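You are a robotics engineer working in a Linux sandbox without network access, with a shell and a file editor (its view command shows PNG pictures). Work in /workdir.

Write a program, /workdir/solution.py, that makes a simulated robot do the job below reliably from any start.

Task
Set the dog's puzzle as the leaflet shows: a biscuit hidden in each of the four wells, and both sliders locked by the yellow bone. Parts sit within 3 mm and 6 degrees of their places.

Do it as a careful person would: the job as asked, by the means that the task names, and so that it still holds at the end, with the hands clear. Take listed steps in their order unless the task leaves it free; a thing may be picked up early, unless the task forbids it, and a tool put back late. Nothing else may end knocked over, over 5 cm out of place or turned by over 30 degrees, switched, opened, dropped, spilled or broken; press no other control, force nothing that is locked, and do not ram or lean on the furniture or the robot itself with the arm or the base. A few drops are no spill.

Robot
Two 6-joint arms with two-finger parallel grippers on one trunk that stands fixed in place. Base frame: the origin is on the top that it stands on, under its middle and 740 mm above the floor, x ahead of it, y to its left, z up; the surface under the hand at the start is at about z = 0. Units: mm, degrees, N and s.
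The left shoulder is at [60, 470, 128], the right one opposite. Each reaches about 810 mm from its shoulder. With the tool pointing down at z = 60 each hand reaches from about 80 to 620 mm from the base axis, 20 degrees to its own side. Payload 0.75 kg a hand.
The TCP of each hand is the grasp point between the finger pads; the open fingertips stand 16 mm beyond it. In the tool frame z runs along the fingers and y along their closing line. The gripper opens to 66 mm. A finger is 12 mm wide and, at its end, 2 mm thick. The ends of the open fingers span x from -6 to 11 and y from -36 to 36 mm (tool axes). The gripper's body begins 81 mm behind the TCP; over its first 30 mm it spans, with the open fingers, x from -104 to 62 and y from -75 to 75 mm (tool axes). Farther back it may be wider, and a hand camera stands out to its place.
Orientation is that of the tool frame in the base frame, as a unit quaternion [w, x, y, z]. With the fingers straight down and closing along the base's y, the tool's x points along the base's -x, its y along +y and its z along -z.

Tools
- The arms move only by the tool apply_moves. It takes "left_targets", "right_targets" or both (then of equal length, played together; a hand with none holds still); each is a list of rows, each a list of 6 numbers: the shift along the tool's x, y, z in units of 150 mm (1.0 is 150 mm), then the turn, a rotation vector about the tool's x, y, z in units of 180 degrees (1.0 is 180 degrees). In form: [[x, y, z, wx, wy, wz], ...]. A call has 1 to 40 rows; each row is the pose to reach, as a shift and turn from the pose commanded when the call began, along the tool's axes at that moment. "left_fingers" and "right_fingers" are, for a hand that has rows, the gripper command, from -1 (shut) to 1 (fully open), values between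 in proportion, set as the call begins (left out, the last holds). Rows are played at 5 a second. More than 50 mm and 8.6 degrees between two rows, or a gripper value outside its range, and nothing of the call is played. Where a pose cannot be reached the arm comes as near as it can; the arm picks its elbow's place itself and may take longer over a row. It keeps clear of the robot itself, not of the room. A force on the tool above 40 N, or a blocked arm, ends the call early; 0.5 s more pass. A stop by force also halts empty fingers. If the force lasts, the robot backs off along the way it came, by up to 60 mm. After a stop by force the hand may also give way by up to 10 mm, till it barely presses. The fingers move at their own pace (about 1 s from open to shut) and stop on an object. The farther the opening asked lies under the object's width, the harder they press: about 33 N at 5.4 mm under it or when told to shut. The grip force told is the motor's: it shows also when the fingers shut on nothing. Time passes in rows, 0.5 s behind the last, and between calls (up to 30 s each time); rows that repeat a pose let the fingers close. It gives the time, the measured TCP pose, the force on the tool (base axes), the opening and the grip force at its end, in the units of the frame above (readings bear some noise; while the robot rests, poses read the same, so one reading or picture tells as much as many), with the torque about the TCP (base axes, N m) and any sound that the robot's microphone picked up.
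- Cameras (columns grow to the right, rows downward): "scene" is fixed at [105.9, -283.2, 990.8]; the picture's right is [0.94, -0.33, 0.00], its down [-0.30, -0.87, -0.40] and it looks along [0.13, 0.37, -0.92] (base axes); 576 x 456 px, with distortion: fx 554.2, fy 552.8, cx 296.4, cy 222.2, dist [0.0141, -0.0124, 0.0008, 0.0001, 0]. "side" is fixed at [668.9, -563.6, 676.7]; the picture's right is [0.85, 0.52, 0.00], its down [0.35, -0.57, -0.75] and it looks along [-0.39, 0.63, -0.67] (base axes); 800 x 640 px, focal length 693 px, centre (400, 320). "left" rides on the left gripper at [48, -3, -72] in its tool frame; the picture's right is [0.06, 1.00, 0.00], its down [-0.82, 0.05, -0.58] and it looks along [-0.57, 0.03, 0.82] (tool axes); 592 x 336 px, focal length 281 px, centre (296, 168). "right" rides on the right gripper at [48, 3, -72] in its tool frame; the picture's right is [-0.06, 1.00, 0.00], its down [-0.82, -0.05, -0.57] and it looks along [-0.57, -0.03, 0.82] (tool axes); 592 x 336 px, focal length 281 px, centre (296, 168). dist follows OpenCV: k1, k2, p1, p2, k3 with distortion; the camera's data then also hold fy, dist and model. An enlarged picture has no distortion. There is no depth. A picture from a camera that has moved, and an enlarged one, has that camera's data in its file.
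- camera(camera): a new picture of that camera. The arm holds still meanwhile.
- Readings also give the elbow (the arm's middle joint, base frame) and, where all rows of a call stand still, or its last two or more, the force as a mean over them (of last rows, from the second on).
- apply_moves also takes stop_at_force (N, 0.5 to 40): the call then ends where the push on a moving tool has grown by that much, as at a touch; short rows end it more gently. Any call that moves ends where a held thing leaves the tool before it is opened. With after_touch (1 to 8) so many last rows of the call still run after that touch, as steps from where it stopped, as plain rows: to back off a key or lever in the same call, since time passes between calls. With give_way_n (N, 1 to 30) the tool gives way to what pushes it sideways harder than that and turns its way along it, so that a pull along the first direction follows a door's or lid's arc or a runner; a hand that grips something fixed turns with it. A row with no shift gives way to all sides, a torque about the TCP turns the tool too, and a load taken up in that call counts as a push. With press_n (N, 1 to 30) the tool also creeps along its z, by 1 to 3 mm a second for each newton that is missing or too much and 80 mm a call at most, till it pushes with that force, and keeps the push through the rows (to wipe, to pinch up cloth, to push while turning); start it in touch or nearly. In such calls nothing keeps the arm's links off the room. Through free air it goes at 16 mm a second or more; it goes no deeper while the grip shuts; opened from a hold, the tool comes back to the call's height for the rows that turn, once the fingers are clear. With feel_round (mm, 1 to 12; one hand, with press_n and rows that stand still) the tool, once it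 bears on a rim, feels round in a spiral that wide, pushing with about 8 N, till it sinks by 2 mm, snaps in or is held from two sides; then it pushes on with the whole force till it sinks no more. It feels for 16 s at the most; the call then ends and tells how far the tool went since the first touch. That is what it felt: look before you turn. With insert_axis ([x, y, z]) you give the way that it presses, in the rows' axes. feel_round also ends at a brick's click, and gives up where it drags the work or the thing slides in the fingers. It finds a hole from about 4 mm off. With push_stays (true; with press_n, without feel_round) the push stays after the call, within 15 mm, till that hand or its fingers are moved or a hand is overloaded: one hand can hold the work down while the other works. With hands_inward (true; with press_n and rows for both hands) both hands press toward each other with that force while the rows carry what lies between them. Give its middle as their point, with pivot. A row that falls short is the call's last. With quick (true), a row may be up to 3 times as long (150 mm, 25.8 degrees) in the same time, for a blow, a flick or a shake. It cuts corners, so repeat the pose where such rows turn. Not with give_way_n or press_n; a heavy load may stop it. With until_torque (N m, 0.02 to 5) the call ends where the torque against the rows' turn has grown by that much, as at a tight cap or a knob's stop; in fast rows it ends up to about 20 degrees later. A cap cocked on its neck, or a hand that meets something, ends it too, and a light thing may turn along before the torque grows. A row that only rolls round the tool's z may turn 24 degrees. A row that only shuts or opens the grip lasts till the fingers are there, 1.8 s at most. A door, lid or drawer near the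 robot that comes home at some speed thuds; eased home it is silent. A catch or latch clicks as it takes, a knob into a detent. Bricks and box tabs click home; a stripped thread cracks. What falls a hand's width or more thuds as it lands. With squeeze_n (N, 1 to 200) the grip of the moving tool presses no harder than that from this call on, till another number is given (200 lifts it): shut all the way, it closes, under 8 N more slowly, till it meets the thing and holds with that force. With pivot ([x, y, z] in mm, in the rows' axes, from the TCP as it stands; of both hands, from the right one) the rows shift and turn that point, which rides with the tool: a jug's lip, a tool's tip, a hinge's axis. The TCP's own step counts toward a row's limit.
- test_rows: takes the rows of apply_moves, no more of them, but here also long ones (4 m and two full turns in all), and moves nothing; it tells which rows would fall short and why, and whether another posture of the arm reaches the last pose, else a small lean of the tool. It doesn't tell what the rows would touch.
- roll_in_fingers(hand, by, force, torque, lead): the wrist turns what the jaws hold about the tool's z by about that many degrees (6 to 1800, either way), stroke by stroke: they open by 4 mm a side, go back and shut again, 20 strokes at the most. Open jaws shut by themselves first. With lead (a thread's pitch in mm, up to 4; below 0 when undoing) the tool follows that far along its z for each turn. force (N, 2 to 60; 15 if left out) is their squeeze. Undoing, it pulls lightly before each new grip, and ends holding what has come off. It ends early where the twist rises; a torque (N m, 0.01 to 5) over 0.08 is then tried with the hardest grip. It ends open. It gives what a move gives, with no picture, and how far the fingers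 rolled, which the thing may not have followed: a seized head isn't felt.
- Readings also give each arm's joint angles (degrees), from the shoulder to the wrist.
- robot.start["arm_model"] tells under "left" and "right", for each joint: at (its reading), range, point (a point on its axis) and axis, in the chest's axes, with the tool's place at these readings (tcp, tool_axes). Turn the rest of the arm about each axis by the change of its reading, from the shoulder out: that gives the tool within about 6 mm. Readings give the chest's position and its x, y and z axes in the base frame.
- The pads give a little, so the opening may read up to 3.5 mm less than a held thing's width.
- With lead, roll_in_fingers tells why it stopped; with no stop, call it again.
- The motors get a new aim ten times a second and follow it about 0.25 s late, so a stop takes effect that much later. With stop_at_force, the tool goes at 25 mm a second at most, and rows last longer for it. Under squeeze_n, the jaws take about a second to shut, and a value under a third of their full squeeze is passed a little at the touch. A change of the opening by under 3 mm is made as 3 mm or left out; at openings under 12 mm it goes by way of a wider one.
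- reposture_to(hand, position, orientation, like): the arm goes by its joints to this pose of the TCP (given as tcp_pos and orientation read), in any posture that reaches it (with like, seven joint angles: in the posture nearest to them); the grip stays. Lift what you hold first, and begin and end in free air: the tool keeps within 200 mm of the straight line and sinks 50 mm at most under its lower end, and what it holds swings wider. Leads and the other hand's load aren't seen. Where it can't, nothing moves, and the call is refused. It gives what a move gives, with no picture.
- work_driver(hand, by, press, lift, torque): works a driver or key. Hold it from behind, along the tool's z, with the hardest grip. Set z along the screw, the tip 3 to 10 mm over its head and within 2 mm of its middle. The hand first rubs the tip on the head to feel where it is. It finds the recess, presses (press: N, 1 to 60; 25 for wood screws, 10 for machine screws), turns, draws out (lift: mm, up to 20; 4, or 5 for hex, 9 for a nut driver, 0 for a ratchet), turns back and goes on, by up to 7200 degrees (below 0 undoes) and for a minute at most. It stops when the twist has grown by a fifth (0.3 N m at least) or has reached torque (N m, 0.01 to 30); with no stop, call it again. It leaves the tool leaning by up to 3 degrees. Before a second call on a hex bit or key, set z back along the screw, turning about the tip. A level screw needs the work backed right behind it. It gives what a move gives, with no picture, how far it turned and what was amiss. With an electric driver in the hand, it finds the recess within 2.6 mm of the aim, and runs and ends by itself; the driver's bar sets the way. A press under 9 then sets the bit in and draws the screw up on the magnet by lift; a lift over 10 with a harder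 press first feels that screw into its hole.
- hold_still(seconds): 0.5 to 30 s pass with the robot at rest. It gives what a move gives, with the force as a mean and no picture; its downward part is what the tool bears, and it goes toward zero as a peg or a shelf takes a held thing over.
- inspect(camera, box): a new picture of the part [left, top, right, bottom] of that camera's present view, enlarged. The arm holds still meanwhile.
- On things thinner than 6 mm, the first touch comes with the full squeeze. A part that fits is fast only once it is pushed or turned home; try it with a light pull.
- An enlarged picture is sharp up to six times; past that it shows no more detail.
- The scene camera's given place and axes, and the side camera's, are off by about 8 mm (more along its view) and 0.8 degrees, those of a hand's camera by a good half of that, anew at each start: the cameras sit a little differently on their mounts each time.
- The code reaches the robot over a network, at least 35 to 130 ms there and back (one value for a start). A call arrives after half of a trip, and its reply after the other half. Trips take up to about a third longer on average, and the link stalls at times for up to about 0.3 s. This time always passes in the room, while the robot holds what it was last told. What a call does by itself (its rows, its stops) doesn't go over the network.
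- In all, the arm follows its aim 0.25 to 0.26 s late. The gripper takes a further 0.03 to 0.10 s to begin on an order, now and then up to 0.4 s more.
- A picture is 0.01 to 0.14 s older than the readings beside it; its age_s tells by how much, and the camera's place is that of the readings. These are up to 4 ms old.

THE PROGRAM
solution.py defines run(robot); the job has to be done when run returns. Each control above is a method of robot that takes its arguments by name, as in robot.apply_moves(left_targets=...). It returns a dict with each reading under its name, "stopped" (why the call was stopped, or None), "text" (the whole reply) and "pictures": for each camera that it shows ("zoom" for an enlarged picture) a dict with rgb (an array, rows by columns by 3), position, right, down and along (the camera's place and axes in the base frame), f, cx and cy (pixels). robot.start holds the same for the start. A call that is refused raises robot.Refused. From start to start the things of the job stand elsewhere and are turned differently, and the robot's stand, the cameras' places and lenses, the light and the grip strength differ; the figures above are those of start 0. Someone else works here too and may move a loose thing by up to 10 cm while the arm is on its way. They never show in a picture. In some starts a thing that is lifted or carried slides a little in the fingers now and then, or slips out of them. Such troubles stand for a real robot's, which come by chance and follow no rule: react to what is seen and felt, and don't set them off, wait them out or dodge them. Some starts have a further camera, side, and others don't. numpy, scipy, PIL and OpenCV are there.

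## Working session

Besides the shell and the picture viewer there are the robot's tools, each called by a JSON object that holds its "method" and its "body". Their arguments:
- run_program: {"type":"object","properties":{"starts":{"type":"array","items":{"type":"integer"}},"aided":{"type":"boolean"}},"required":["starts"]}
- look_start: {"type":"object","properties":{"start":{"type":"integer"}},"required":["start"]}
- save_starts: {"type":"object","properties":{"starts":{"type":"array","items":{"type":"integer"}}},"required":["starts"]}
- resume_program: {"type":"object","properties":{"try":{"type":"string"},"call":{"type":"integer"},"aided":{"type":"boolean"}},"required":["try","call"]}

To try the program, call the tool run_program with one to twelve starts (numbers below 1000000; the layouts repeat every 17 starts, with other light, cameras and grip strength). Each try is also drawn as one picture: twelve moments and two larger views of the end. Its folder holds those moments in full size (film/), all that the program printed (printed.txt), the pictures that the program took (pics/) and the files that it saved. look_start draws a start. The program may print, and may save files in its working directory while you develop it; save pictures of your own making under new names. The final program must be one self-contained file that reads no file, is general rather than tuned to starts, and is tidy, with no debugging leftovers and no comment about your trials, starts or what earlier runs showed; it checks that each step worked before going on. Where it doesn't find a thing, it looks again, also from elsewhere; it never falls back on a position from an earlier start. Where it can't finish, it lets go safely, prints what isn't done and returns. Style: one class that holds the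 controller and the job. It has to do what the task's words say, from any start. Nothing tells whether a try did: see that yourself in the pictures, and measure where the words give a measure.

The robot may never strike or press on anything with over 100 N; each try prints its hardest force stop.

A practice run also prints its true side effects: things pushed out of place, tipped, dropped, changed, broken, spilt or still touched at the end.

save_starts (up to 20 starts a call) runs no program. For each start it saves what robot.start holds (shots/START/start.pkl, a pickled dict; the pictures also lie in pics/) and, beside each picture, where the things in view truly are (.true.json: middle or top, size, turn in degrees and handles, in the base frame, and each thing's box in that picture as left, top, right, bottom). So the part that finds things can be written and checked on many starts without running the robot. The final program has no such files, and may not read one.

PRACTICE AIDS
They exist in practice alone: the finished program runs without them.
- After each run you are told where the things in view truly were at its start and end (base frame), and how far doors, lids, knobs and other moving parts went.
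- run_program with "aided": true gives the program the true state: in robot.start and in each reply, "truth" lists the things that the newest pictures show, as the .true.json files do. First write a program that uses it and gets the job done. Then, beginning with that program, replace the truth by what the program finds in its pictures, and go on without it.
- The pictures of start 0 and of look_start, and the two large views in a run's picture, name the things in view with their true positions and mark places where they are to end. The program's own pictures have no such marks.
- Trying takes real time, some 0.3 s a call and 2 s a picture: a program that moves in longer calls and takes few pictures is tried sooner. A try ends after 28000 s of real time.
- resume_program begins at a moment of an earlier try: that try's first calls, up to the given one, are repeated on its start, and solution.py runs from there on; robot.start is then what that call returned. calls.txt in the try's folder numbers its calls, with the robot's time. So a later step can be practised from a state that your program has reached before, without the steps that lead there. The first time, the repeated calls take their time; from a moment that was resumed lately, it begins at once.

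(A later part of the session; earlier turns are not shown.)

{"method": "run_program", "body": {"starts": [137,145,146,147,148,149,150,151], "aided": true}}

```text
start 137: the program ran to its end; ended at 921 s after 607 calls; force stops 0; side effects: none; picture: runs/041_start137/film.png
truly, at the start (base frame, mm): dog puzzle board middle [352.0, 49.0, 21.0], turned 12.0 degrees; dog biscuit middle [307.0, -190.0, 8.0], turned 6.0 degrees; dog biscuit middle [252.0, -252.0, 8.0], turned -2.0 degrees; dog biscuit middle [-1.0, -146.0, 8.0], turned 12.0 degrees; dog biscuit middle [4.0, -205.0, 8.0], turned 139.0 degrees; blue slider middle [108.0, -156.0, 18.0], turned 151.0 degrees; blue slider middle [82.0, 304.0, 18.0], turned 2.0 degrees; yellow bone block middle [198.0, 274.0, 17.0], turned 87.0 degrees; red round cover middle [151.0, 90.0, 26.0], turned 155.0 degrees; green square cover middle [378.0, -195.0, 20.0], turned -8.0 degrees
truly, at the end (base frame, mm): dog puzzle board middle [352.0, 49.0, 21.0], turned 12.0 degrees; dog biscuit middle [293.0, 85.0, 17.0], turned 116.0 degrees; dog biscuit middle [289.0, 86.0, 38.0], turned -63.0 degrees; dog biscuit middle [-1.0, -146.0, 8.0], turned 12.0 degrees; dog biscuit middle [307.0, -3.0, 17.0], turned 115.0 degrees; blue slider middle [108.0, -156.0, 18.0], turned 151.0 degrees; blue slider middle [82.0, 304.0, 18.0], turned 2.0 degrees; yellow bone block middle [198.0, 274.0, 17.0], turned 87.0 degrees; red round cover middle [151.0, 90.0, 26.0], turned 155.0 degrees; green square cover middle [378.0, -195.0, 20.0], turned -8.0 degrees
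Setback: the biscuit has slipped out
Setback: the biscuit has slipped out
Setback: the biscuit has slipped out
Setback: a biscuit is not to be found
Setback: the biscuit is not where it was
Setback: a biscuit is not to be found
Not done: biscuit under the second slider, biscuit under the round cover, biscuit under the square cover, first slider, second slider, bone, round cover, square cover.
 607  921.0 END cpu 81

start 145: the program ran to its end; ended at 955 s after 637 calls; force stops 0; side effects: none; picture: runs/041_start145/film.png
truly, at the start (base frame, mm): dog puzzle board middle [369.0, -108.0, 21.0], turned -82.0 degrees; dog biscuit middle [175.0, -35.0, 8.0], turned 164.0 degrees; dog biscuit middle [244.0, 60.0, 8.0], turned 101.0 degrees; dog biscuit middle [443.0, 80.0, 8.0], turned -125.0 degrees; dog biscuit middle [336.0, 221.0, 8.0], turned -55.0 degrees; blue slider middle [377.0, 89.0, 18.0], turned 0.0 degrees; blue slider middle [347.0, -320.0, 18.0], turned 90.0 degrees; yellow bone block middle [458.0, -429.0, 17.0], turned -22.0 degrees; red round cover middle [160.0, -248.0, 26.0], turned -90.0 degrees; green square cover middle [357.0, 294.0, 20.0], turned -133.0 degrees; leaflet middle [640.0, -10.0, 133.0], turned -76.0 degrees
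truly, at the end (base frame, mm): dog puzzle board middle [369.0, -108.0, 21.0], turned -82.0 degrees; dog biscuit middle [336.0, -169.0, 17.0], turned 37.0 degrees; dog biscuit middle [340.0, -166.0, 38.0], turned 49.0 degrees; dog biscuit middle [443.0, 80.0, 8.0], turned -125.0 degrees; dog biscuit middle [336.0, 221.0, 8.0], turned -55.0 degrees; blue slider middle [377.0, 89.0, 18.0], turned 0.0 degrees; blue slider middle [347.0, -320.0, 18.0], turned 90.0 degrees; yellow bone block middle [458.0, -429.0, 17.0], turned -22.0 degrees; red round cover middle [160.0, -248.0, 26.0], turned -90.0 degrees; green square cover middle [357.0, 294.0, 20.0], turned -133.0 degrees
Setback: the biscuit has slipped out
Setback: the biscuit has slipped out
Setback: the biscuit is no longer where it was
Setback: a biscuit is not to be found
Setback: the biscuit is no longer where it was
Setback: the biscuit is no longer where it was
Setback: the biscuit is no longer where it was
Not done: biscuit under the first slider, biscuit under the round cover, biscuit under the square cover, first slider, second slider, bone, round cover, square cover.
 637  955.1 END cpu 77

start 146: the program ran to its end; ended at 579 s after 373 calls; force stops 0; side effects: none; picture: runs/041_start146/film.png
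truly, at the start (base frame, mm): dog puzzle board middle [217.0, -48.0, 21.0], turned -92.0 degrees; dog biscuit middle [-5.0, 223.0, 8.0], turned 141.0 degrees; dog biscuit middle [141.0, 304.0, 8.0], turned 40.0 degrees; dog biscuit middle [72.0, 88.0, 8.0], turned 164.0 degrees; dog biscuit middle [234.0, 221.0, 8.0], turned 138.0 degrees; blue slider middle [233.0, 134.0, 18.0], turned 179.0 degrees; blue slider middle [108.0, -309.0, 18.0], turned -42.0 degrees; yellow bone block middle [16.0, -172.0, 17.0], turned 152.0 degrees; red round cover middle [284.0, -230.0, 26.0], turned 115.0 degrees; green square cover middle [219.0, 340.0, 20.0], turned 50.0 degrees; leaflet middle [511.0, -137.0, 133.0], turned -86.0 degrees
truly, at the end (base frame, mm): dog puzzle board middle [217.0, -47.0, 21.0], turned -92.0 degrees; dog biscuit middle [178.0, 10.0, 17.0], turned 100.0 degrees; dog biscuit middle [265.0, 3.0, 17.0], turned -62.0 degrees; dog biscuit middle [262.0, -99.0, 17.0], turned -129.0 degrees; dog biscuit middle [176.0, -101.0, 17.0], turned -75.0 degrees; blue slider middle [233.0, 134.0, 18.0], turned 179.0 degrees; blue slider middle [108.0, -309.0, 18.0], turned -42.0 degrees; yellow bone block middle [16.0, -172.0, 17.0], turned 152.0 degrees; red round cover middle [284.0, -230.0, 26.0], turned 115.0 degrees; green square cover middle [219.0, 340.0, 20.0], turned 50.0 degrees
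Setback: the biscuit has slipped out
Setback: the biscuit has slipped out
Setback: the biscuit has slipped out
Setback: the biscuit is not where it was
Setback: the biscuit has slipped out
 373  578.9 END cpu 35

start 147: the program ran to its end; ended at 564 s after 379 calls; force stops 0; side effects: none; picture: runs/041_start147/film.png
truly, at the start (base frame, mm): dog puzzle board middle [285.0, 14.0, 21.0], turned -120.0 degrees; dog biscuit middle [85.0, 170.0, 8.0], turned 136.0 degrees; dog biscuit middle [193.0, 369.0, 8.0], turned -57.0 degrees; dog biscuit middle [194.0, 233.0, 8.0], turned -75.0 degrees; dog biscuit middle [116.0, 240.0, 8.0], turned -156.0 degrees; blue slider middle [340.0, 221.0, 18.0], turned -79.0 degrees; blue slider middle [387.0, -339.0, 18.0], turned 51.0 degrees; yellow bone block middle [253.0, -234.0, 17.0], turned 140.0 degrees; red round cover middle [392.0, -176.0, 26.0], turned 95.0 degrees; green square cover middle [361.0, 305.0, 20.0], turned 160.0 degrees; leaflet middle [562.0, 11.0, 133.0], turned -87.0 degrees
truly, at the end (base frame, mm): dog puzzle board middle [285.0, 14.0, 21.0], turned -120.0 degrees; dog biscuit middle [350.0, 38.0, 17.0], turned 176.0 degrees; dog biscuit middle [299.0, -53.0, 17.0], turned -4.0 degrees; dog biscuit middle [222.0, -13.0, 17.0], turned -76.0 degrees; dog biscuit middle [277.0, 82.0, 17.0], turned -160.0 degrees; blue slider middle [340.0, 221.0, 18.0], turned -79.0 degrees; blue slider middle [387.0, -339.0, 18.0], turned 51.0 degrees; yellow bone block middle [253.0, -234.0, 17.0], turned 140.0 degrees; red round cover middle [392.0, -176.0, 26.0], turned 95.0 degrees; green square cover middle [361.0, 305.0, 20.0], turned 160.0 degrees
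Setback: the biscuit has slipped out
Setback: the biscuit has slipped out
Setback: the fingers missed the biscuit
Setback: the biscuit has slipped out
Setback: the biscuit is not where it was
 379  563.5 END cpu 39

start 148: the program ran to its end; ended at 515 s after 342 calls; force stops 0; side effects: none; picture: runs/041_start148/film.png
truly, at the start (base frame, mm): dog puzzle board middle [295.0, 9.0, 21.0], turned -174.0 degrees; dog biscuit middle [180.0, 155.0, 8.0], turned -140.0 degrees; dog biscuit middle [254.0, 338.0, 8.0], turned -41.0 degrees; dog biscuit middle [251.0, 205.0, 8.0], turned -80.0 degrees; dog biscuit middle [289.0, 280.0, 8.0], turned 64.0 degrees; blue slider middle [505.0, 149.0, 18.0], turned -60.0 degrees; blue slider middle [253.0, -388.0, 18.0], turned -45.0 degrees; yellow bone block middle [286.0, -164.0, 17.0], turned 7.0 degrees; red round cover middle [485.0, -65.0, 26.0], turned 178.0 degrees; green square cover middle [416.0, 348.0, 20.0], turned -142.0 degrees; leaflet middle [673.0, -35.0, 133.0], turned -88.0 degrees
truly, at the end (base frame, mm): dog puzzle board middle [295.0, 9.0, 21.0], turned -174.0 degrees; dog biscuit middle [235.0, 44.0, 17.0], turned 134.0 degrees; dog biscuit middle [248.0, -42.0, 17.0], turned -28.0 degrees; dog biscuit middle [350.0, -31.0, 17.0], turned -175.0 degrees; dog biscuit middle [346.0, 55.0, 17.0], turned 35.0 degrees; blue slider middle [505.0, 149.0, 18.0], turned -60.0 degrees; blue slider middle [253.0, -388.0, 18.0], turned -45.0 degrees; yellow bone block middle [286.0, -164.0, 17.0], turned 7.0 degrees; red round cover middle [485.0, -65.0, 26.0], turned 178.0 degrees; green square cover middle [416.0, 348.0, 20.0], turned -142.0 degrees
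Setback: the biscuit has slipped out
Setback: the biscuit has slipped out
Setback: the biscuit is no longer where it was
Setback: the biscuit has slipped out
 342  514.7 END cpu 41

start 149: the program ran to its end; ended at 339 s after 225 calls; force stops 0; side effects: none; picture: runs/041_start149/film.png
truly, at the start (base frame, mm): dog puzzle board middle [331.0, -130.0, 21.0], turned -94.0 degrees; dog biscuit middle [212.0, 79.0, 8.0], turned -113.0 degrees; dog biscuit middle [144.0, 50.0, 8.0], turned 153.0 degrees; dog biscuit middle [166.0, -25.0, 8.0], turned 37.0 degrees; dog biscuit middle [250.0, 286.0, 8.0], turned -1.0 degrees; blue slider middle [498.0, 14.0, 18.0], turned 82.0 degrees; blue slider middle [367.0, -310.0, 18.0], turned -156.0 degrees; yellow bone block middle [250.0, -350.0, 17.0], turned 14.0 degrees; red round cover middle [501.0, -265.0, 26.0], turned -178.0 degrees; green square cover middle [365.0, 98.0, 20.0], turned 153.0 degrees; leaflet middle [658.0, -146.0, 133.0], turned -88.0 degrees
truly, at the end (base frame, mm): dog puzzle board middle [331.0, -130.0, 21.0], turned -94.0 degrees; dog biscuit middle [372.0, -186.0, 17.0], turned 175.0 degrees; dog biscuit middle [295.0, -72.0, 17.0], turned 44.0 degrees; dog biscuit middle [287.0, -183.0, 17.0], turned 137.0 degrees; dog biscuit middle [380.0, -81.0, 17.0], turned -96.0 degrees; blue slider middle [498.0, 14.0, 18.0], turned 82.0 degrees; blue slider middle [367.0, -310.0, 18.0], turned -156.0 degrees; yellow bone block middle [250.0, -350.0, 17.0], turned 14.0 degrees; red round cover middle [501.0, -265.0, 26.0], turned -178.0 degrees; green square cover middle [365.0, 98.0, 20.0], turned 153.0 degrees
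Setback: the biscuit has slipped out
Setback: the biscuit has slipped out
 225  339.3 END cpu 24

start 150: the program ran to its end; ended at 452 s after 303 calls; force stops 0; side effects: none; picture: runs/041_start150/film.png
truly, at the start (base frame, mm): dog puzzle board middle [198.0, -43.0, 21.0], turned -68.0 degrees; dog biscuit middle [391.0, -233.0, 8.0], turned 11.0 degrees; dog biscuit middle [299.0, -287.0, 8.0], turned -135.0 degrees; dog biscuit middle [233.0, -246.0, 8.0], turned -146.0 degrees; dog biscuit middle [181.0, -260.0, 8.0], turned 92.0 degrees; blue slider middle [16.0, -127.0, 18.0], turned -115.0 degrees; blue slider middle [145.0, 278.0, 18.0], turned 90.0 degrees; yellow bone block middle [276.0, 218.0, 17.0], turned 164.0 degrees; red round cover middle [21.0, 234.0, 26.0], turned -73.0 degrees; green square cover middle [111.0, -249.0, 20.0], turned -113.0 degrees
truly, at the end (base frame, mm): dog puzzle board middle [198.0, -43.0, 21.0], turned -68.0 degrees; dog biscuit middle [260.0, -73.0, 17.0], turned -105.0 degrees; dog biscuit middle [223.0, 22.0, 17.0], turned -114.0 degrees; dog biscuit middle [182.0, -108.0, 17.0], turned 24.0 degrees; dog biscuit middle [141.0, -7.0, 17.0], turned 52.0 degrees; blue slider middle [16.0, -127.0, 18.0], turned -115.0 degrees; blue slider middle [145.0, 278.0, 18.0], turned 90.0 degrees; yellow bone block middle [276.0, 218.0, 17.0], turned 164.0 degrees; red round cover middle [21.0, 234.0, 26.0], turned -73.0 degrees; green square cover middle [111.0, -249.0, 20.0], turned -113.0 degrees
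Setback: the biscuit has slipped out
Setback: the biscuit is no longer where it was
 303  451.6 END cpu 32

start 151: the program ran to its end; ended at 595 s after 401 calls; force stops 2, the hardest at 40 N; side effects: none; picture: runs/041_start151/film.png
truly, at the start (base frame, mm): dog puzzle board middle [246.0, 54.0, 21.0], turned -36.0 degrees; dog biscuit middle [222.0, -210.0, 8.0], turned -140.0 degrees; dog biscuit middle [162.0, -281.0, 8.0], turned 70.0 degrees; dog biscuit middle [190.0, -144.0, 8.0], turned 51.0 degrees; dog biscuit middle [58.0, -171.0, 8.0], turned 90.0 degrees; blue slider middle [-30.0, -194.0, 18.0], turned 163.0 degrees; blue slider middle [46.0, 226.0, 18.0], turned 39.0 degrees; yellow bone block middle [261.0, 304.0, 17.0], turned -119.0 degrees; red round cover middle [151.0, 267.0, 26.0], turned 142.0 degrees; green square cover middle [358.0, -135.0, 20.0], turned -100.0 degrees
truly, at the end (base frame, mm): dog puzzle board middle [246.0, 54.0, 21.0], turned -36.0 degrees; dog biscuit middle [256.0, -11.0, 40.0], turned -22.0 degrees; dog biscuit middle [149.0, -100.0, 8.0], turned 30.0 degrees; dog biscuit middle [271.0, -12.0, 22.0], turned 21.0 degrees; dog biscuit middle [356.0, -224.0, 8.0], turned 62.0 degrees; blue slider middle [-30.0, -194.0, 18.0], turned 163.0 degrees; blue slider middle [46.0, 226.0, 18.0], turned 39.0 degrees; yellow bone block middle [261.0, 304.0, 17.0], turned -119.0 degrees; red round cover middle [151.0, 267.0, 26.0], turned 142.0 degrees; green square cover middle [358.0, -135.0, 20.0], turned -100.0 degrees
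Setback: the biscuit has slipped out
Setback: the biscuit under the second slider does not lie in its place
Setback: neither hand can bring a biscuit to its place
Setback: neither hand can bring a biscuit to its place
Setback: neither hand can bring a biscuit to its place
Setback: neither hand can bring a biscuit to its place
Setback: neither hand can bring a biscuit to its place
Setback: neither hand can bring a biscuit to its place
Setback: the right hand was stopped: stopped in row 3 (right hand): the force on the tool passed its limit at 40 N (the readings are from after the stop); the commanded pose is now the measured one
Setback: the right hand was stopped: stopped in row 3 (right hand): the force on the tool passed its limit at 40 N (the readings are from after the stop); the commanded pose is now the measured one
Not done: biscuit under the first slider, biscuit under the second slider, biscuit under the round cover, biscuit under the square cover, first slider, second slider, bone, round cover, square cover.
 401  594.8 END cpu 68
```

```bash
cd /workdir; d=runs/041_start151; grep -E 'NOTE|SETBACK|BISC|PLAN|INSPECT' $d/trace.txt | grep -v -E 'NOTE search|NOTE centr|stray biscuit None' | cut -c1-170 | head -70; for s in 137 145; do d=runs/041_start$s; echo == $d; grep -E 'NOTE|SETBACK|BISC|PLAN' $d/trace.txt | grep -v -E 'NOTE search|NOTE centr|NOTE well.*False|stray biscuit None' | cut -c1-150 | tail -14; done
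```

```text
  44   70.5 PLAN biscuit right [187 -143] -> [56 -40]  yaw 75 lean 10 cost 2.0
  62  101.7 NOTE DROP [66.0 -40.9 49.3] 30
  65  104.0 SETBACK in check_grip : the biscuit has slipped out 
  72  113.1 PLAN biscuit right [219 -209] -> [56 -40]  yaw 315 lean 10 cost 2.2
 106  161.2   INSPECT biscuit False share 0.33 n 13 hug 0.00 afloat 0 [0.6 3.2 0.0 -0.0 -0.0 0.0] true [0.5 0.3 5.0] tilt 90 yaw -0
 109  163.8   INSPECT biscuit False share 0.45 n 18 hug 0.00 afloat 0 [-0.2 2.3 0.0 -0.0 0.0 -0.0] true [0.5 0.3 5.0] tilt 90 yaw -0
 112  167.7   INSPECT biscuit False share 0.45 n 18 hug 0.00 afloat 0 [-1.8 -1.2 0.0 -0.0 -0.0 0.0] true [0.5 0.3 5.0] tilt 90 yaw -0
 115  173.7   INSPECT biscuit False share 0.40 n 16 hug 0.00 afloat 0 [-0.7 -1.1 -0.0 0.0 -0.0 0.0] true [0.5 0.3 5.0] tilt 90 yaw -0
 115  173.7 SETBACK in inspect : the biscuit under the second slider does not lie in its place 
 122  187.8   INSPECT biscuit False share 0.15 n 6 hug 0.00 afloat 0 [-1.0 -1.7 0.0 -0.0 -0.0 0.0] true [111.5 0.3 5.0] tilt 90 yaw -0
 125  192.0   INSPECT biscuit False share 0.05 n 2 hug 0.00 afloat 0 [-2.6 -0.5 -0.0 0.0 -0.0 -0.0] true [111.5 0.3 5.0] tilt 90 yaw -0
 125  192.0 NOTE well first slider False true [111.5 0.3 5.0] tilt 90 yaw -0
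 128  196.3   INSPECT biscuit False share 0.35 n 14 hug 0.00 afloat 0 [1.6 1.7 0.0 0.0 0.0 0.0] true [0.5 0.3 5.0] tilt 90 yaw -0
 131  200.5   INSPECT biscuit False share 0.40 n 16 hug 0.00 afloat 0 [1.9 1.2 0.0 -0.0 -0.0 0.0] true [0.5 0.3 5.0] tilt 90 yaw -0
 131  200.5 NOTE well second slider False true [0.5 0.3 5.0] tilt 90 yaw -0
 134  204.6   INSPECT biscuit False share 0.28 n 11 hug 0.00 afloat 0 [-1.3 -1.0 0.0 0.0 -0.0 0.0] true [108.0 -85.7 5.0] tilt 90 yaw -0
 134  204.6 NOTE well round cover False true [108.0 -85.7 5.0] tilt 90 yaw -0
 137  207.7   INSPECT biscuit False share 0.25 n 10 hug 0.00 afloat 0 [-1.9 -4.0 0.0 0.0 -0.0 0.0] true [4.0 -85.7 5.0] tilt 90 yaw -0
 137  207.7 NOTE well square cover False true [4.0 -85.7 5.0] tilt 90 yaw -0
 142  211.1 NOTE stray biscuit ('[272.5 -13.8 26.3]', 'tilt 15 share 0.80 match 0.92 hug 1.00') true [-9.8 -0.6 8.1] tilt 0 yaw 0
 142  211.1 SETBACK in plan : neither hand can bring a biscuit to its place 
 149  226.2   INSPECT biscuit False share 0.17 n 7 hug 0.00 afloat 0 [-0.9 -1.5 0.0 -0.0 -0.0 0.0] true [111.5 0.3 5.0] tilt 90 yaw -0
 152  230.4   INSPECT biscuit False share 0.15 n 6 hug 0.00 afloat 0 [-2.7 -2.2 -0.0 0.0 0.0 -0.0] true [111.5 0.3 5.0] tilt 90 yaw -0
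 152  230.4 NOTE well first slider False true [111.5 0.3 5.0] tilt 90 yaw -0
 155  234.5   INSPECT biscuit False share 0.35 n 14 hug 0.00 afloat 0 [0.0 -2.0 0.0 -0.0 0.0 0.0] true [0.5 0.3 5.0] tilt 90 yaw -0
 158  238.6   INSPECT biscuit False share 0.42 n 17 hug 0.00 afloat 0 [1.8 1.2 0.0 -0.0 0.0 0.0] true [0.5 0.3 5.0] tilt 90 yaw -0
 158  238.6 NOTE well second slider False true [0.5 0.3 5.0] tilt 90 yaw -0
 161  242.8   INSPECT biscuit False share 0.25 n 10 hug 0.00 afloat 0 [-2.5 -3.8 0.0 0.0 -0.0 0.0] true [108.0 -85.7 5.0] tilt 90 yaw -0
 161  242.8 NOTE well round cover False true [108.0 -85.7 5.0] tilt 90 yaw -0
 164  245.9   INSPECT biscuit False share 0.20 n 8 hug 0.00 afloat 0 [0.0 0.1 0.0 -0.0 -0.0 -0.0] true [4.0 -85.7 5.0] tilt 90 yaw -0
 164  245.9 NOTE well square cover False true [4.0 -85.7 5.0] tilt 90 yaw -0
 169  249.2 NOTE stray biscuit ('[271.0 -15.6 26.3]', 'tilt 15 share 0.88 match 0.89 hug 0.98') true [-9.6 1.6 8.1] tilt 0 yaw 0
 169  249.2 SETBACK in plan : neither hand can bring a biscuit to its place 
 176  264.4   INSPECT biscuit False share 0.15 n 6 hug 0.00 afloat 0 [-0.6 -1.1 -0.0 -0.0 0.0 0.0] true [111.5 0.3 5.0] tilt 90 yaw -0
 179  268.7   INSPECT biscuit False share 0.05 n 2 hug 0.00 afloat 0 [-2.1 2.1 -0.0 -0.0 -0.0 0.0] true [111.5 0.3 5.0] tilt 90 yaw -0
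 179  268.7 NOTE well first slider False true [111.5 0.3 5.0] tilt 90 yaw -0
 182  272.9   INSPECT biscuit False share 0.35 n 14 hug 0.00 afloat 0 [2.0 1.5 0.0 0.0 0.0 0.0] true [0.5 0.3 5.0] tilt 90 yaw -0
 185  277.1   INSPECT biscuit False share 0.42 n 17 hug 0.00 afloat 0 [1.6 1.8 0.0 0.0 0.0 -0.0] true [0.5 0.3 5.0] tilt 90 yaw -0
 185  277.1 NOTE well second slider False true [0.5 0.3 5.0] tilt 90 yaw -0
 188  281.2   INSPECT biscuit False share 0.28 n 11 hug 0.00 afloat 0 [-2.3 -3.8 -0.0 0.0 -0.0 0.0] true [108.0 -85.7 5.0] tilt 90 yaw -0
 188  281.2 NOTE well round cover False true [108.0 -85.7 5.0] tilt 90 yaw -0
 191  284.3   INSPECT biscuit False share 0.25 n 10 hug 0.00 afloat 0 [-1.9 -3.5 0.0 0.0 -0.0 -0.0] true [4.0 -85.7 5.0] tilt 90 yaw -0
 191  284.3 NOTE well square cover False true [4.0 -85.7 5.0] tilt 90 yaw -0
 196  287.5 NOTE stray biscuit ('[267.0 -16.1 29.7]', 'tilt 1 share 0.78 match 0.90 hug 1.00') true [-6.7 4.2 5.8] tilt 0 yaw 0
 196  287.5 SETBACK in plan : neither hand can bring a biscuit to its place 
 203  302.1   INSPECT biscuit False share 0.12 n 5 hug 0.00 afloat 0 [-0.1 -0.5 0.0 0.0 -0.0 0.0] true [111.5 0.3 5.0] tilt 90 yaw -0
 206  306.2   INSPECT biscuit False share 0.12 n 5 hug 0.00 afloat 0 [-2.4 -3.1 -0.0 0.0 -0.0 0.0] true [111.5 0.3 5.0] tilt 90 yaw -0
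 206  306.2 NOTE well first slider False true [111.5 0.3 5.0] tilt 90 yaw -0
 209  310.4   INSPECT biscuit False share 0.35 n 14 hug 0.00 afloat 0 [2.0 1.7 0.0 0.0 0.0 0.0] true [0.5 0.3 5.0] tilt 90 yaw -0
 212  314.6   INSPECT biscuit False share 0.40 n 16 hug 0.00 afloat 0 [1.9 1.1 0.0 -0.0 0.0 0.0] true [0.5 0.3 5.0] tilt 90 yaw -0
 212  314.6 NOTE well second slider False true [0.5 0.3 5.0] tilt 90 yaw -0
 215  318.8   INSPECT biscuit False share 0.25 n 10 hug 0.00 afloat 0 [-2.3 -4.5 0.0 0.0 -0.0 0.0] true [108.0 -85.7 5.0] tilt 90 yaw -0
 215  318.8 NOTE well round cover False true [108.0 -85.7 5.0] tilt 90 yaw -0
 218  321.9   INSPECT biscuit False share 0.25 n 10 hug 0.00 afloat 0 [-0.5 -1.0 0.0 0.0 -0.0 0.0] true [4.0 -85.7 5.0] tilt 90 yaw -0
 218  321.9 NOTE well square cover False true [4.0 -85.7 5.0] tilt 90 yaw -0
 226  329.1 NOTE stray biscuit ('[268.8 -12.0 27.3]', 'tilt 19 share 0.81 match 0.94 hug 0.98') true [-6.0 0.0 7.2] tilt 0 yaw 0
 226  329.1 SETBACK in plan : neither hand can bring a biscuit to its place 
 233  344.6   INSPECT biscuit False share 0.12 n 5 hug 0.00 afloat 0 [-0.3 -0.6 0.0 0.0 -0.0 0.0] true [111.5 0.3 5.0] tilt 90 yaw -0
 236  348.8   INSPECT biscuit False share 0.17 n 7 hug 0.00 afloat 0 [-2.8 -3.1 -0.0 0.0 -0.0 -0.0] true [111.5 0.3 5.0] tilt 90 yaw -0
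 236  348.8 NOTE well first slider False true [111.5 0.3 5.0] tilt 90 yaw -0
 239  352.9   INSPECT biscuit False share 0.38 n 15 hug 0.00 afloat 0 [1.8 1.5 0.0 0.0 0.0 -0.0] true [0.5 0.3 5.0] tilt 90 yaw -0
 242  357.1   INSPECT biscuit False share 0.40 n 16 hug 0.00 afloat 0 [1.7 1.8 0.0 0.0 0.0 -0.0] true [0.5 0.3 5.0] tilt 90 yaw -0
 242  357.1 NOTE well second slider False true [0.5 0.3 5.0] tilt 90 yaw -0
 245  361.3   INSPECT biscuit False share 0.30 n 12 hug 0.00 afloat 0 [-2.5 -4.5 0.0 0.0 -0.0 0.0] true [108.0 -85.7 5.0] tilt 90 yaw -0
 245  361.3 NOTE well round cover False true [108.0 -85.7 5.0] tilt 90 yaw -0
 248  364.5   INSPECT biscuit False share 0.20 n 8 hug 0.00 afloat 0 [-0.8 -2.5 -0.0 0.0 0.0 0.0] true [4.0 -85.7 5.0] tilt 90 yaw -0
 248  364.5 NOTE well square cover False true [4.0 -85.7 5.0] tilt 90 yaw -0
 262  379.4 NOTE stray biscuit ('[272.5 -14.8 25.8]', 'tilt 15 share 0.77 match 0.87 hug 0.92') true [-10.6 0.4 8.7] tilt 0 yaw 0
 262  379.4 SETBACK in plan : neither hand can bring a biscuit to its place 
 269  394.3   INSPECT biscuit False share 0.12 n 5 hug 0.00 afloat 0 [-0.9 -1.5 -0.0 -0.0 0.0 -0.0] true [111.5 0.3 5.0] tilt 90 yaw -0
== runs/041_start137
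  72  115.7 NOTE well first slider True true [0.7 -1.5 0.0] tilt 180 yaw -0
  90  136.3 PLAN biscuit right [310 -191] -> [-52 46]  yaw 45 lean 20 cost 6.1
 110  162.1 NOTE DROP [-65.5 -24.2 64.3] 0
 113  164.4 SETBACK in check_grip : the biscuit has slipped out 
 184  257.7 NOTE stray biscuit ('[310.3 2.5 29.3]', 'tilt 17 share 0.82 match 0.78 hug 0.82') true [0.7 -5.0 -4.7] tilt 180 yaw -0
 184  257.7 PLAN biscuit left [310 2] -> [-52 46]  yaw 90 lean -10 cost 7.9
 211  296.1 PLAN biscuit right [255 -254] -> [56 -40]  yaw 15 lean -20 cost 9.3
 230  327.9 NOTE DROP [4.9 75.1 74.9] -20
 233  330.2 SETBACK in check_grip : the biscuit has slipped out 
 412  613.5 SETBACK in search : a biscuit is not to be found 
 427  631.1 PLAN biscuit left [597 158] -> [52 46]  yaw 315 lean 20 cost 10.7
 430  635.2 SETBACK in pick : the biscuit is not where it was 
 604  916.8 SETBACK in search : a biscuit is not to be found 
 607  921.0 BISC [0.7 -1.5 0.0] tilt 180 yaw -0 | [-110.3 -1.5 0.0] tilt 180 yaw -0 | [1.8 1.5 0.0] tilt 180 yaw -0 | [-102.2 1.5 0.0] tilt 180 yaw -0
== runs/041_start145
 202  292.8 NOTE stray biscuit ('[337.2 -164.4 30.9]', 'tilt 0 share 0.68 match 0.76 hug 0.88') true [3.8 -1.8 0.6] tilt 90 yaw -0
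 202  292.8 PLAN biscuit right [337 -164] -> [-56 -40]  yaw 135 lean -10 cost 4.3
 207  300.6 SETBACK in pick : the biscuit is no longer where it was 
 376  573.0 SETBACK in search : a biscuit is not to be found 
 455  686.8 NOTE stray biscuit ('[337.8 -163.8 30.8]', 'tilt 0 share 0.68 match 0.73 hug 0.84') true [4.4 -2.4 0.5] tilt 90 yaw -0
 455  686.8 PLAN biscuit right [338 -164] -> [-56 -40]  yaw 345 lean 0 cost 4.7
 460  695.0 SETBACK in pick : the biscuit is no longer where it was 
 540  809.5 NOTE stray biscuit ('[338.3 -164.3 30.7]', 'tilt 0 share 0.67 match 0.71 hug 0.83') true [3.9 -2.5 0.6] tilt 90 yaw -0
 540  809.5 PLAN biscuit right [338 -164] -> [-56 -40]  yaw 0 lean -10 cost 5.2
 543  815.9 SETBACK in pick : the biscuit is no longer where it was 
 631  943.9 NOTE stray biscuit ('[338.0 -164.2 30.7]', 'tilt 0 share 0.80 match 0.74 hug 0.84') true [4.0 -2.4 0.6] tilt 90 yaw -0
 631  943.9 PLAN biscuit right [338 -164] -> [52 46]  yaw 0 lean 10 cost 6.1
 634  950.6 SETBACK in pick : the biscuit is no longer where it was 
 637  955.1 BISC [108.9 3.2 21.0] tilt 90 yaw -0 | [0.3 -1.2 0.0] tilt 180 yaw -0 | [-123.9 53.4 -9.0] tilt 0 yaw -0 | [1.4 -82.8 21.0] tilt 90 yaw -0
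```

```bash
cd /workdir; ls; wc -l src/*.py; cat build.py; ls dev
```

```text
build.py
dev
mont.py
pics
runs
shots
show_starts.py
solution.py
src
src_v1
src_v10
src_v2
src_v3
src_v4
src_v5
src_v6
src_v7
src_v8
src_v9
start0
  118 src/a_geometry.py
  155 src/b_shapes.py
  469 src/c_vision.py
  182 src/d_arm.py
  437 src/e_control.py
  535 src/f_job.py
 1896 total
import glob,sys
def source(extra=()):
    return ''.join(open(f).read() for f in sorted(glob.glob('/workdir/src/*.py')))+''.join('\n\n'+open(f).read() for f in extra)
if __name__=='__main__':
    s=source(sys.argv[1:]); compile(s,'solution.py','exec'); open('/workdir/solution.py','w').write(s); print(len(s.splitlines()),'lines')
an1.py
an2.py
an3.py
an4.py
an5.py
an6.py
an7.py
b005.pkl
bstat.py
bt.py
built.py
cams.pkl
colors.py
crop.py
crop2.py
crop3.py
cs.py
debug.py
drift.py
drift2.py
drift3.py
dry_a.txt
dry_b.txt
ends
ends.py
exp_drag.py
exp_drop.py
exp_fall.py
exp_ins.py
exp_ins2.py
exp_reach.py
exp_rec.py
exp_watch.py
explib.py
fall.py
few.png
fin.py
fingfit.py
geom.pkl
geomfit.py
guess.pkl
ins.py
ins2.py
ins3.py
kin.py
known_new.txt
known_old.txt
lib.py
mount6.npy
mounts.pkl
ov.py
partfit.py
rect.py
summ.py
t_back.py
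t_bis.py
t_bis2.py
t_board005.py
t_down.py
t_drift.py
t_drift2.py
t_dry.py
t_dry2.py
t_dry3.py
t_edge.py
t_grip.py
t_grip2.py
t_guess.py
t_guess2.py
t_guess3.py
t_guess4.py
t_hold.py
t_hue.py
t_hue2.py
t_ins.py
t_insp.py
t_kick.py
t_kin.py
t_leaf0.py
t_mask.py
t_mount.py
t_mount2.py
t_mount3.py
t_mount4.py
t_mount5.py
t_mount6.py
t_mount7.py
t_pick.py
t_reach.py
t_room.py
t_seat.py
t_shift.py
t_str.py
t_str2.py
t_str3.py
t_stub.py
t_survey.py
t_tilt.py
t_tilt2.py
t_tilt3.py
t_up.py
t_up2.py
t_up3.py
t_up4.py
t_up5.py
t_up6.py
t_way.py
t_way2.py
t_well.py
tilt_033.pkl
well.npy
wt.py
```

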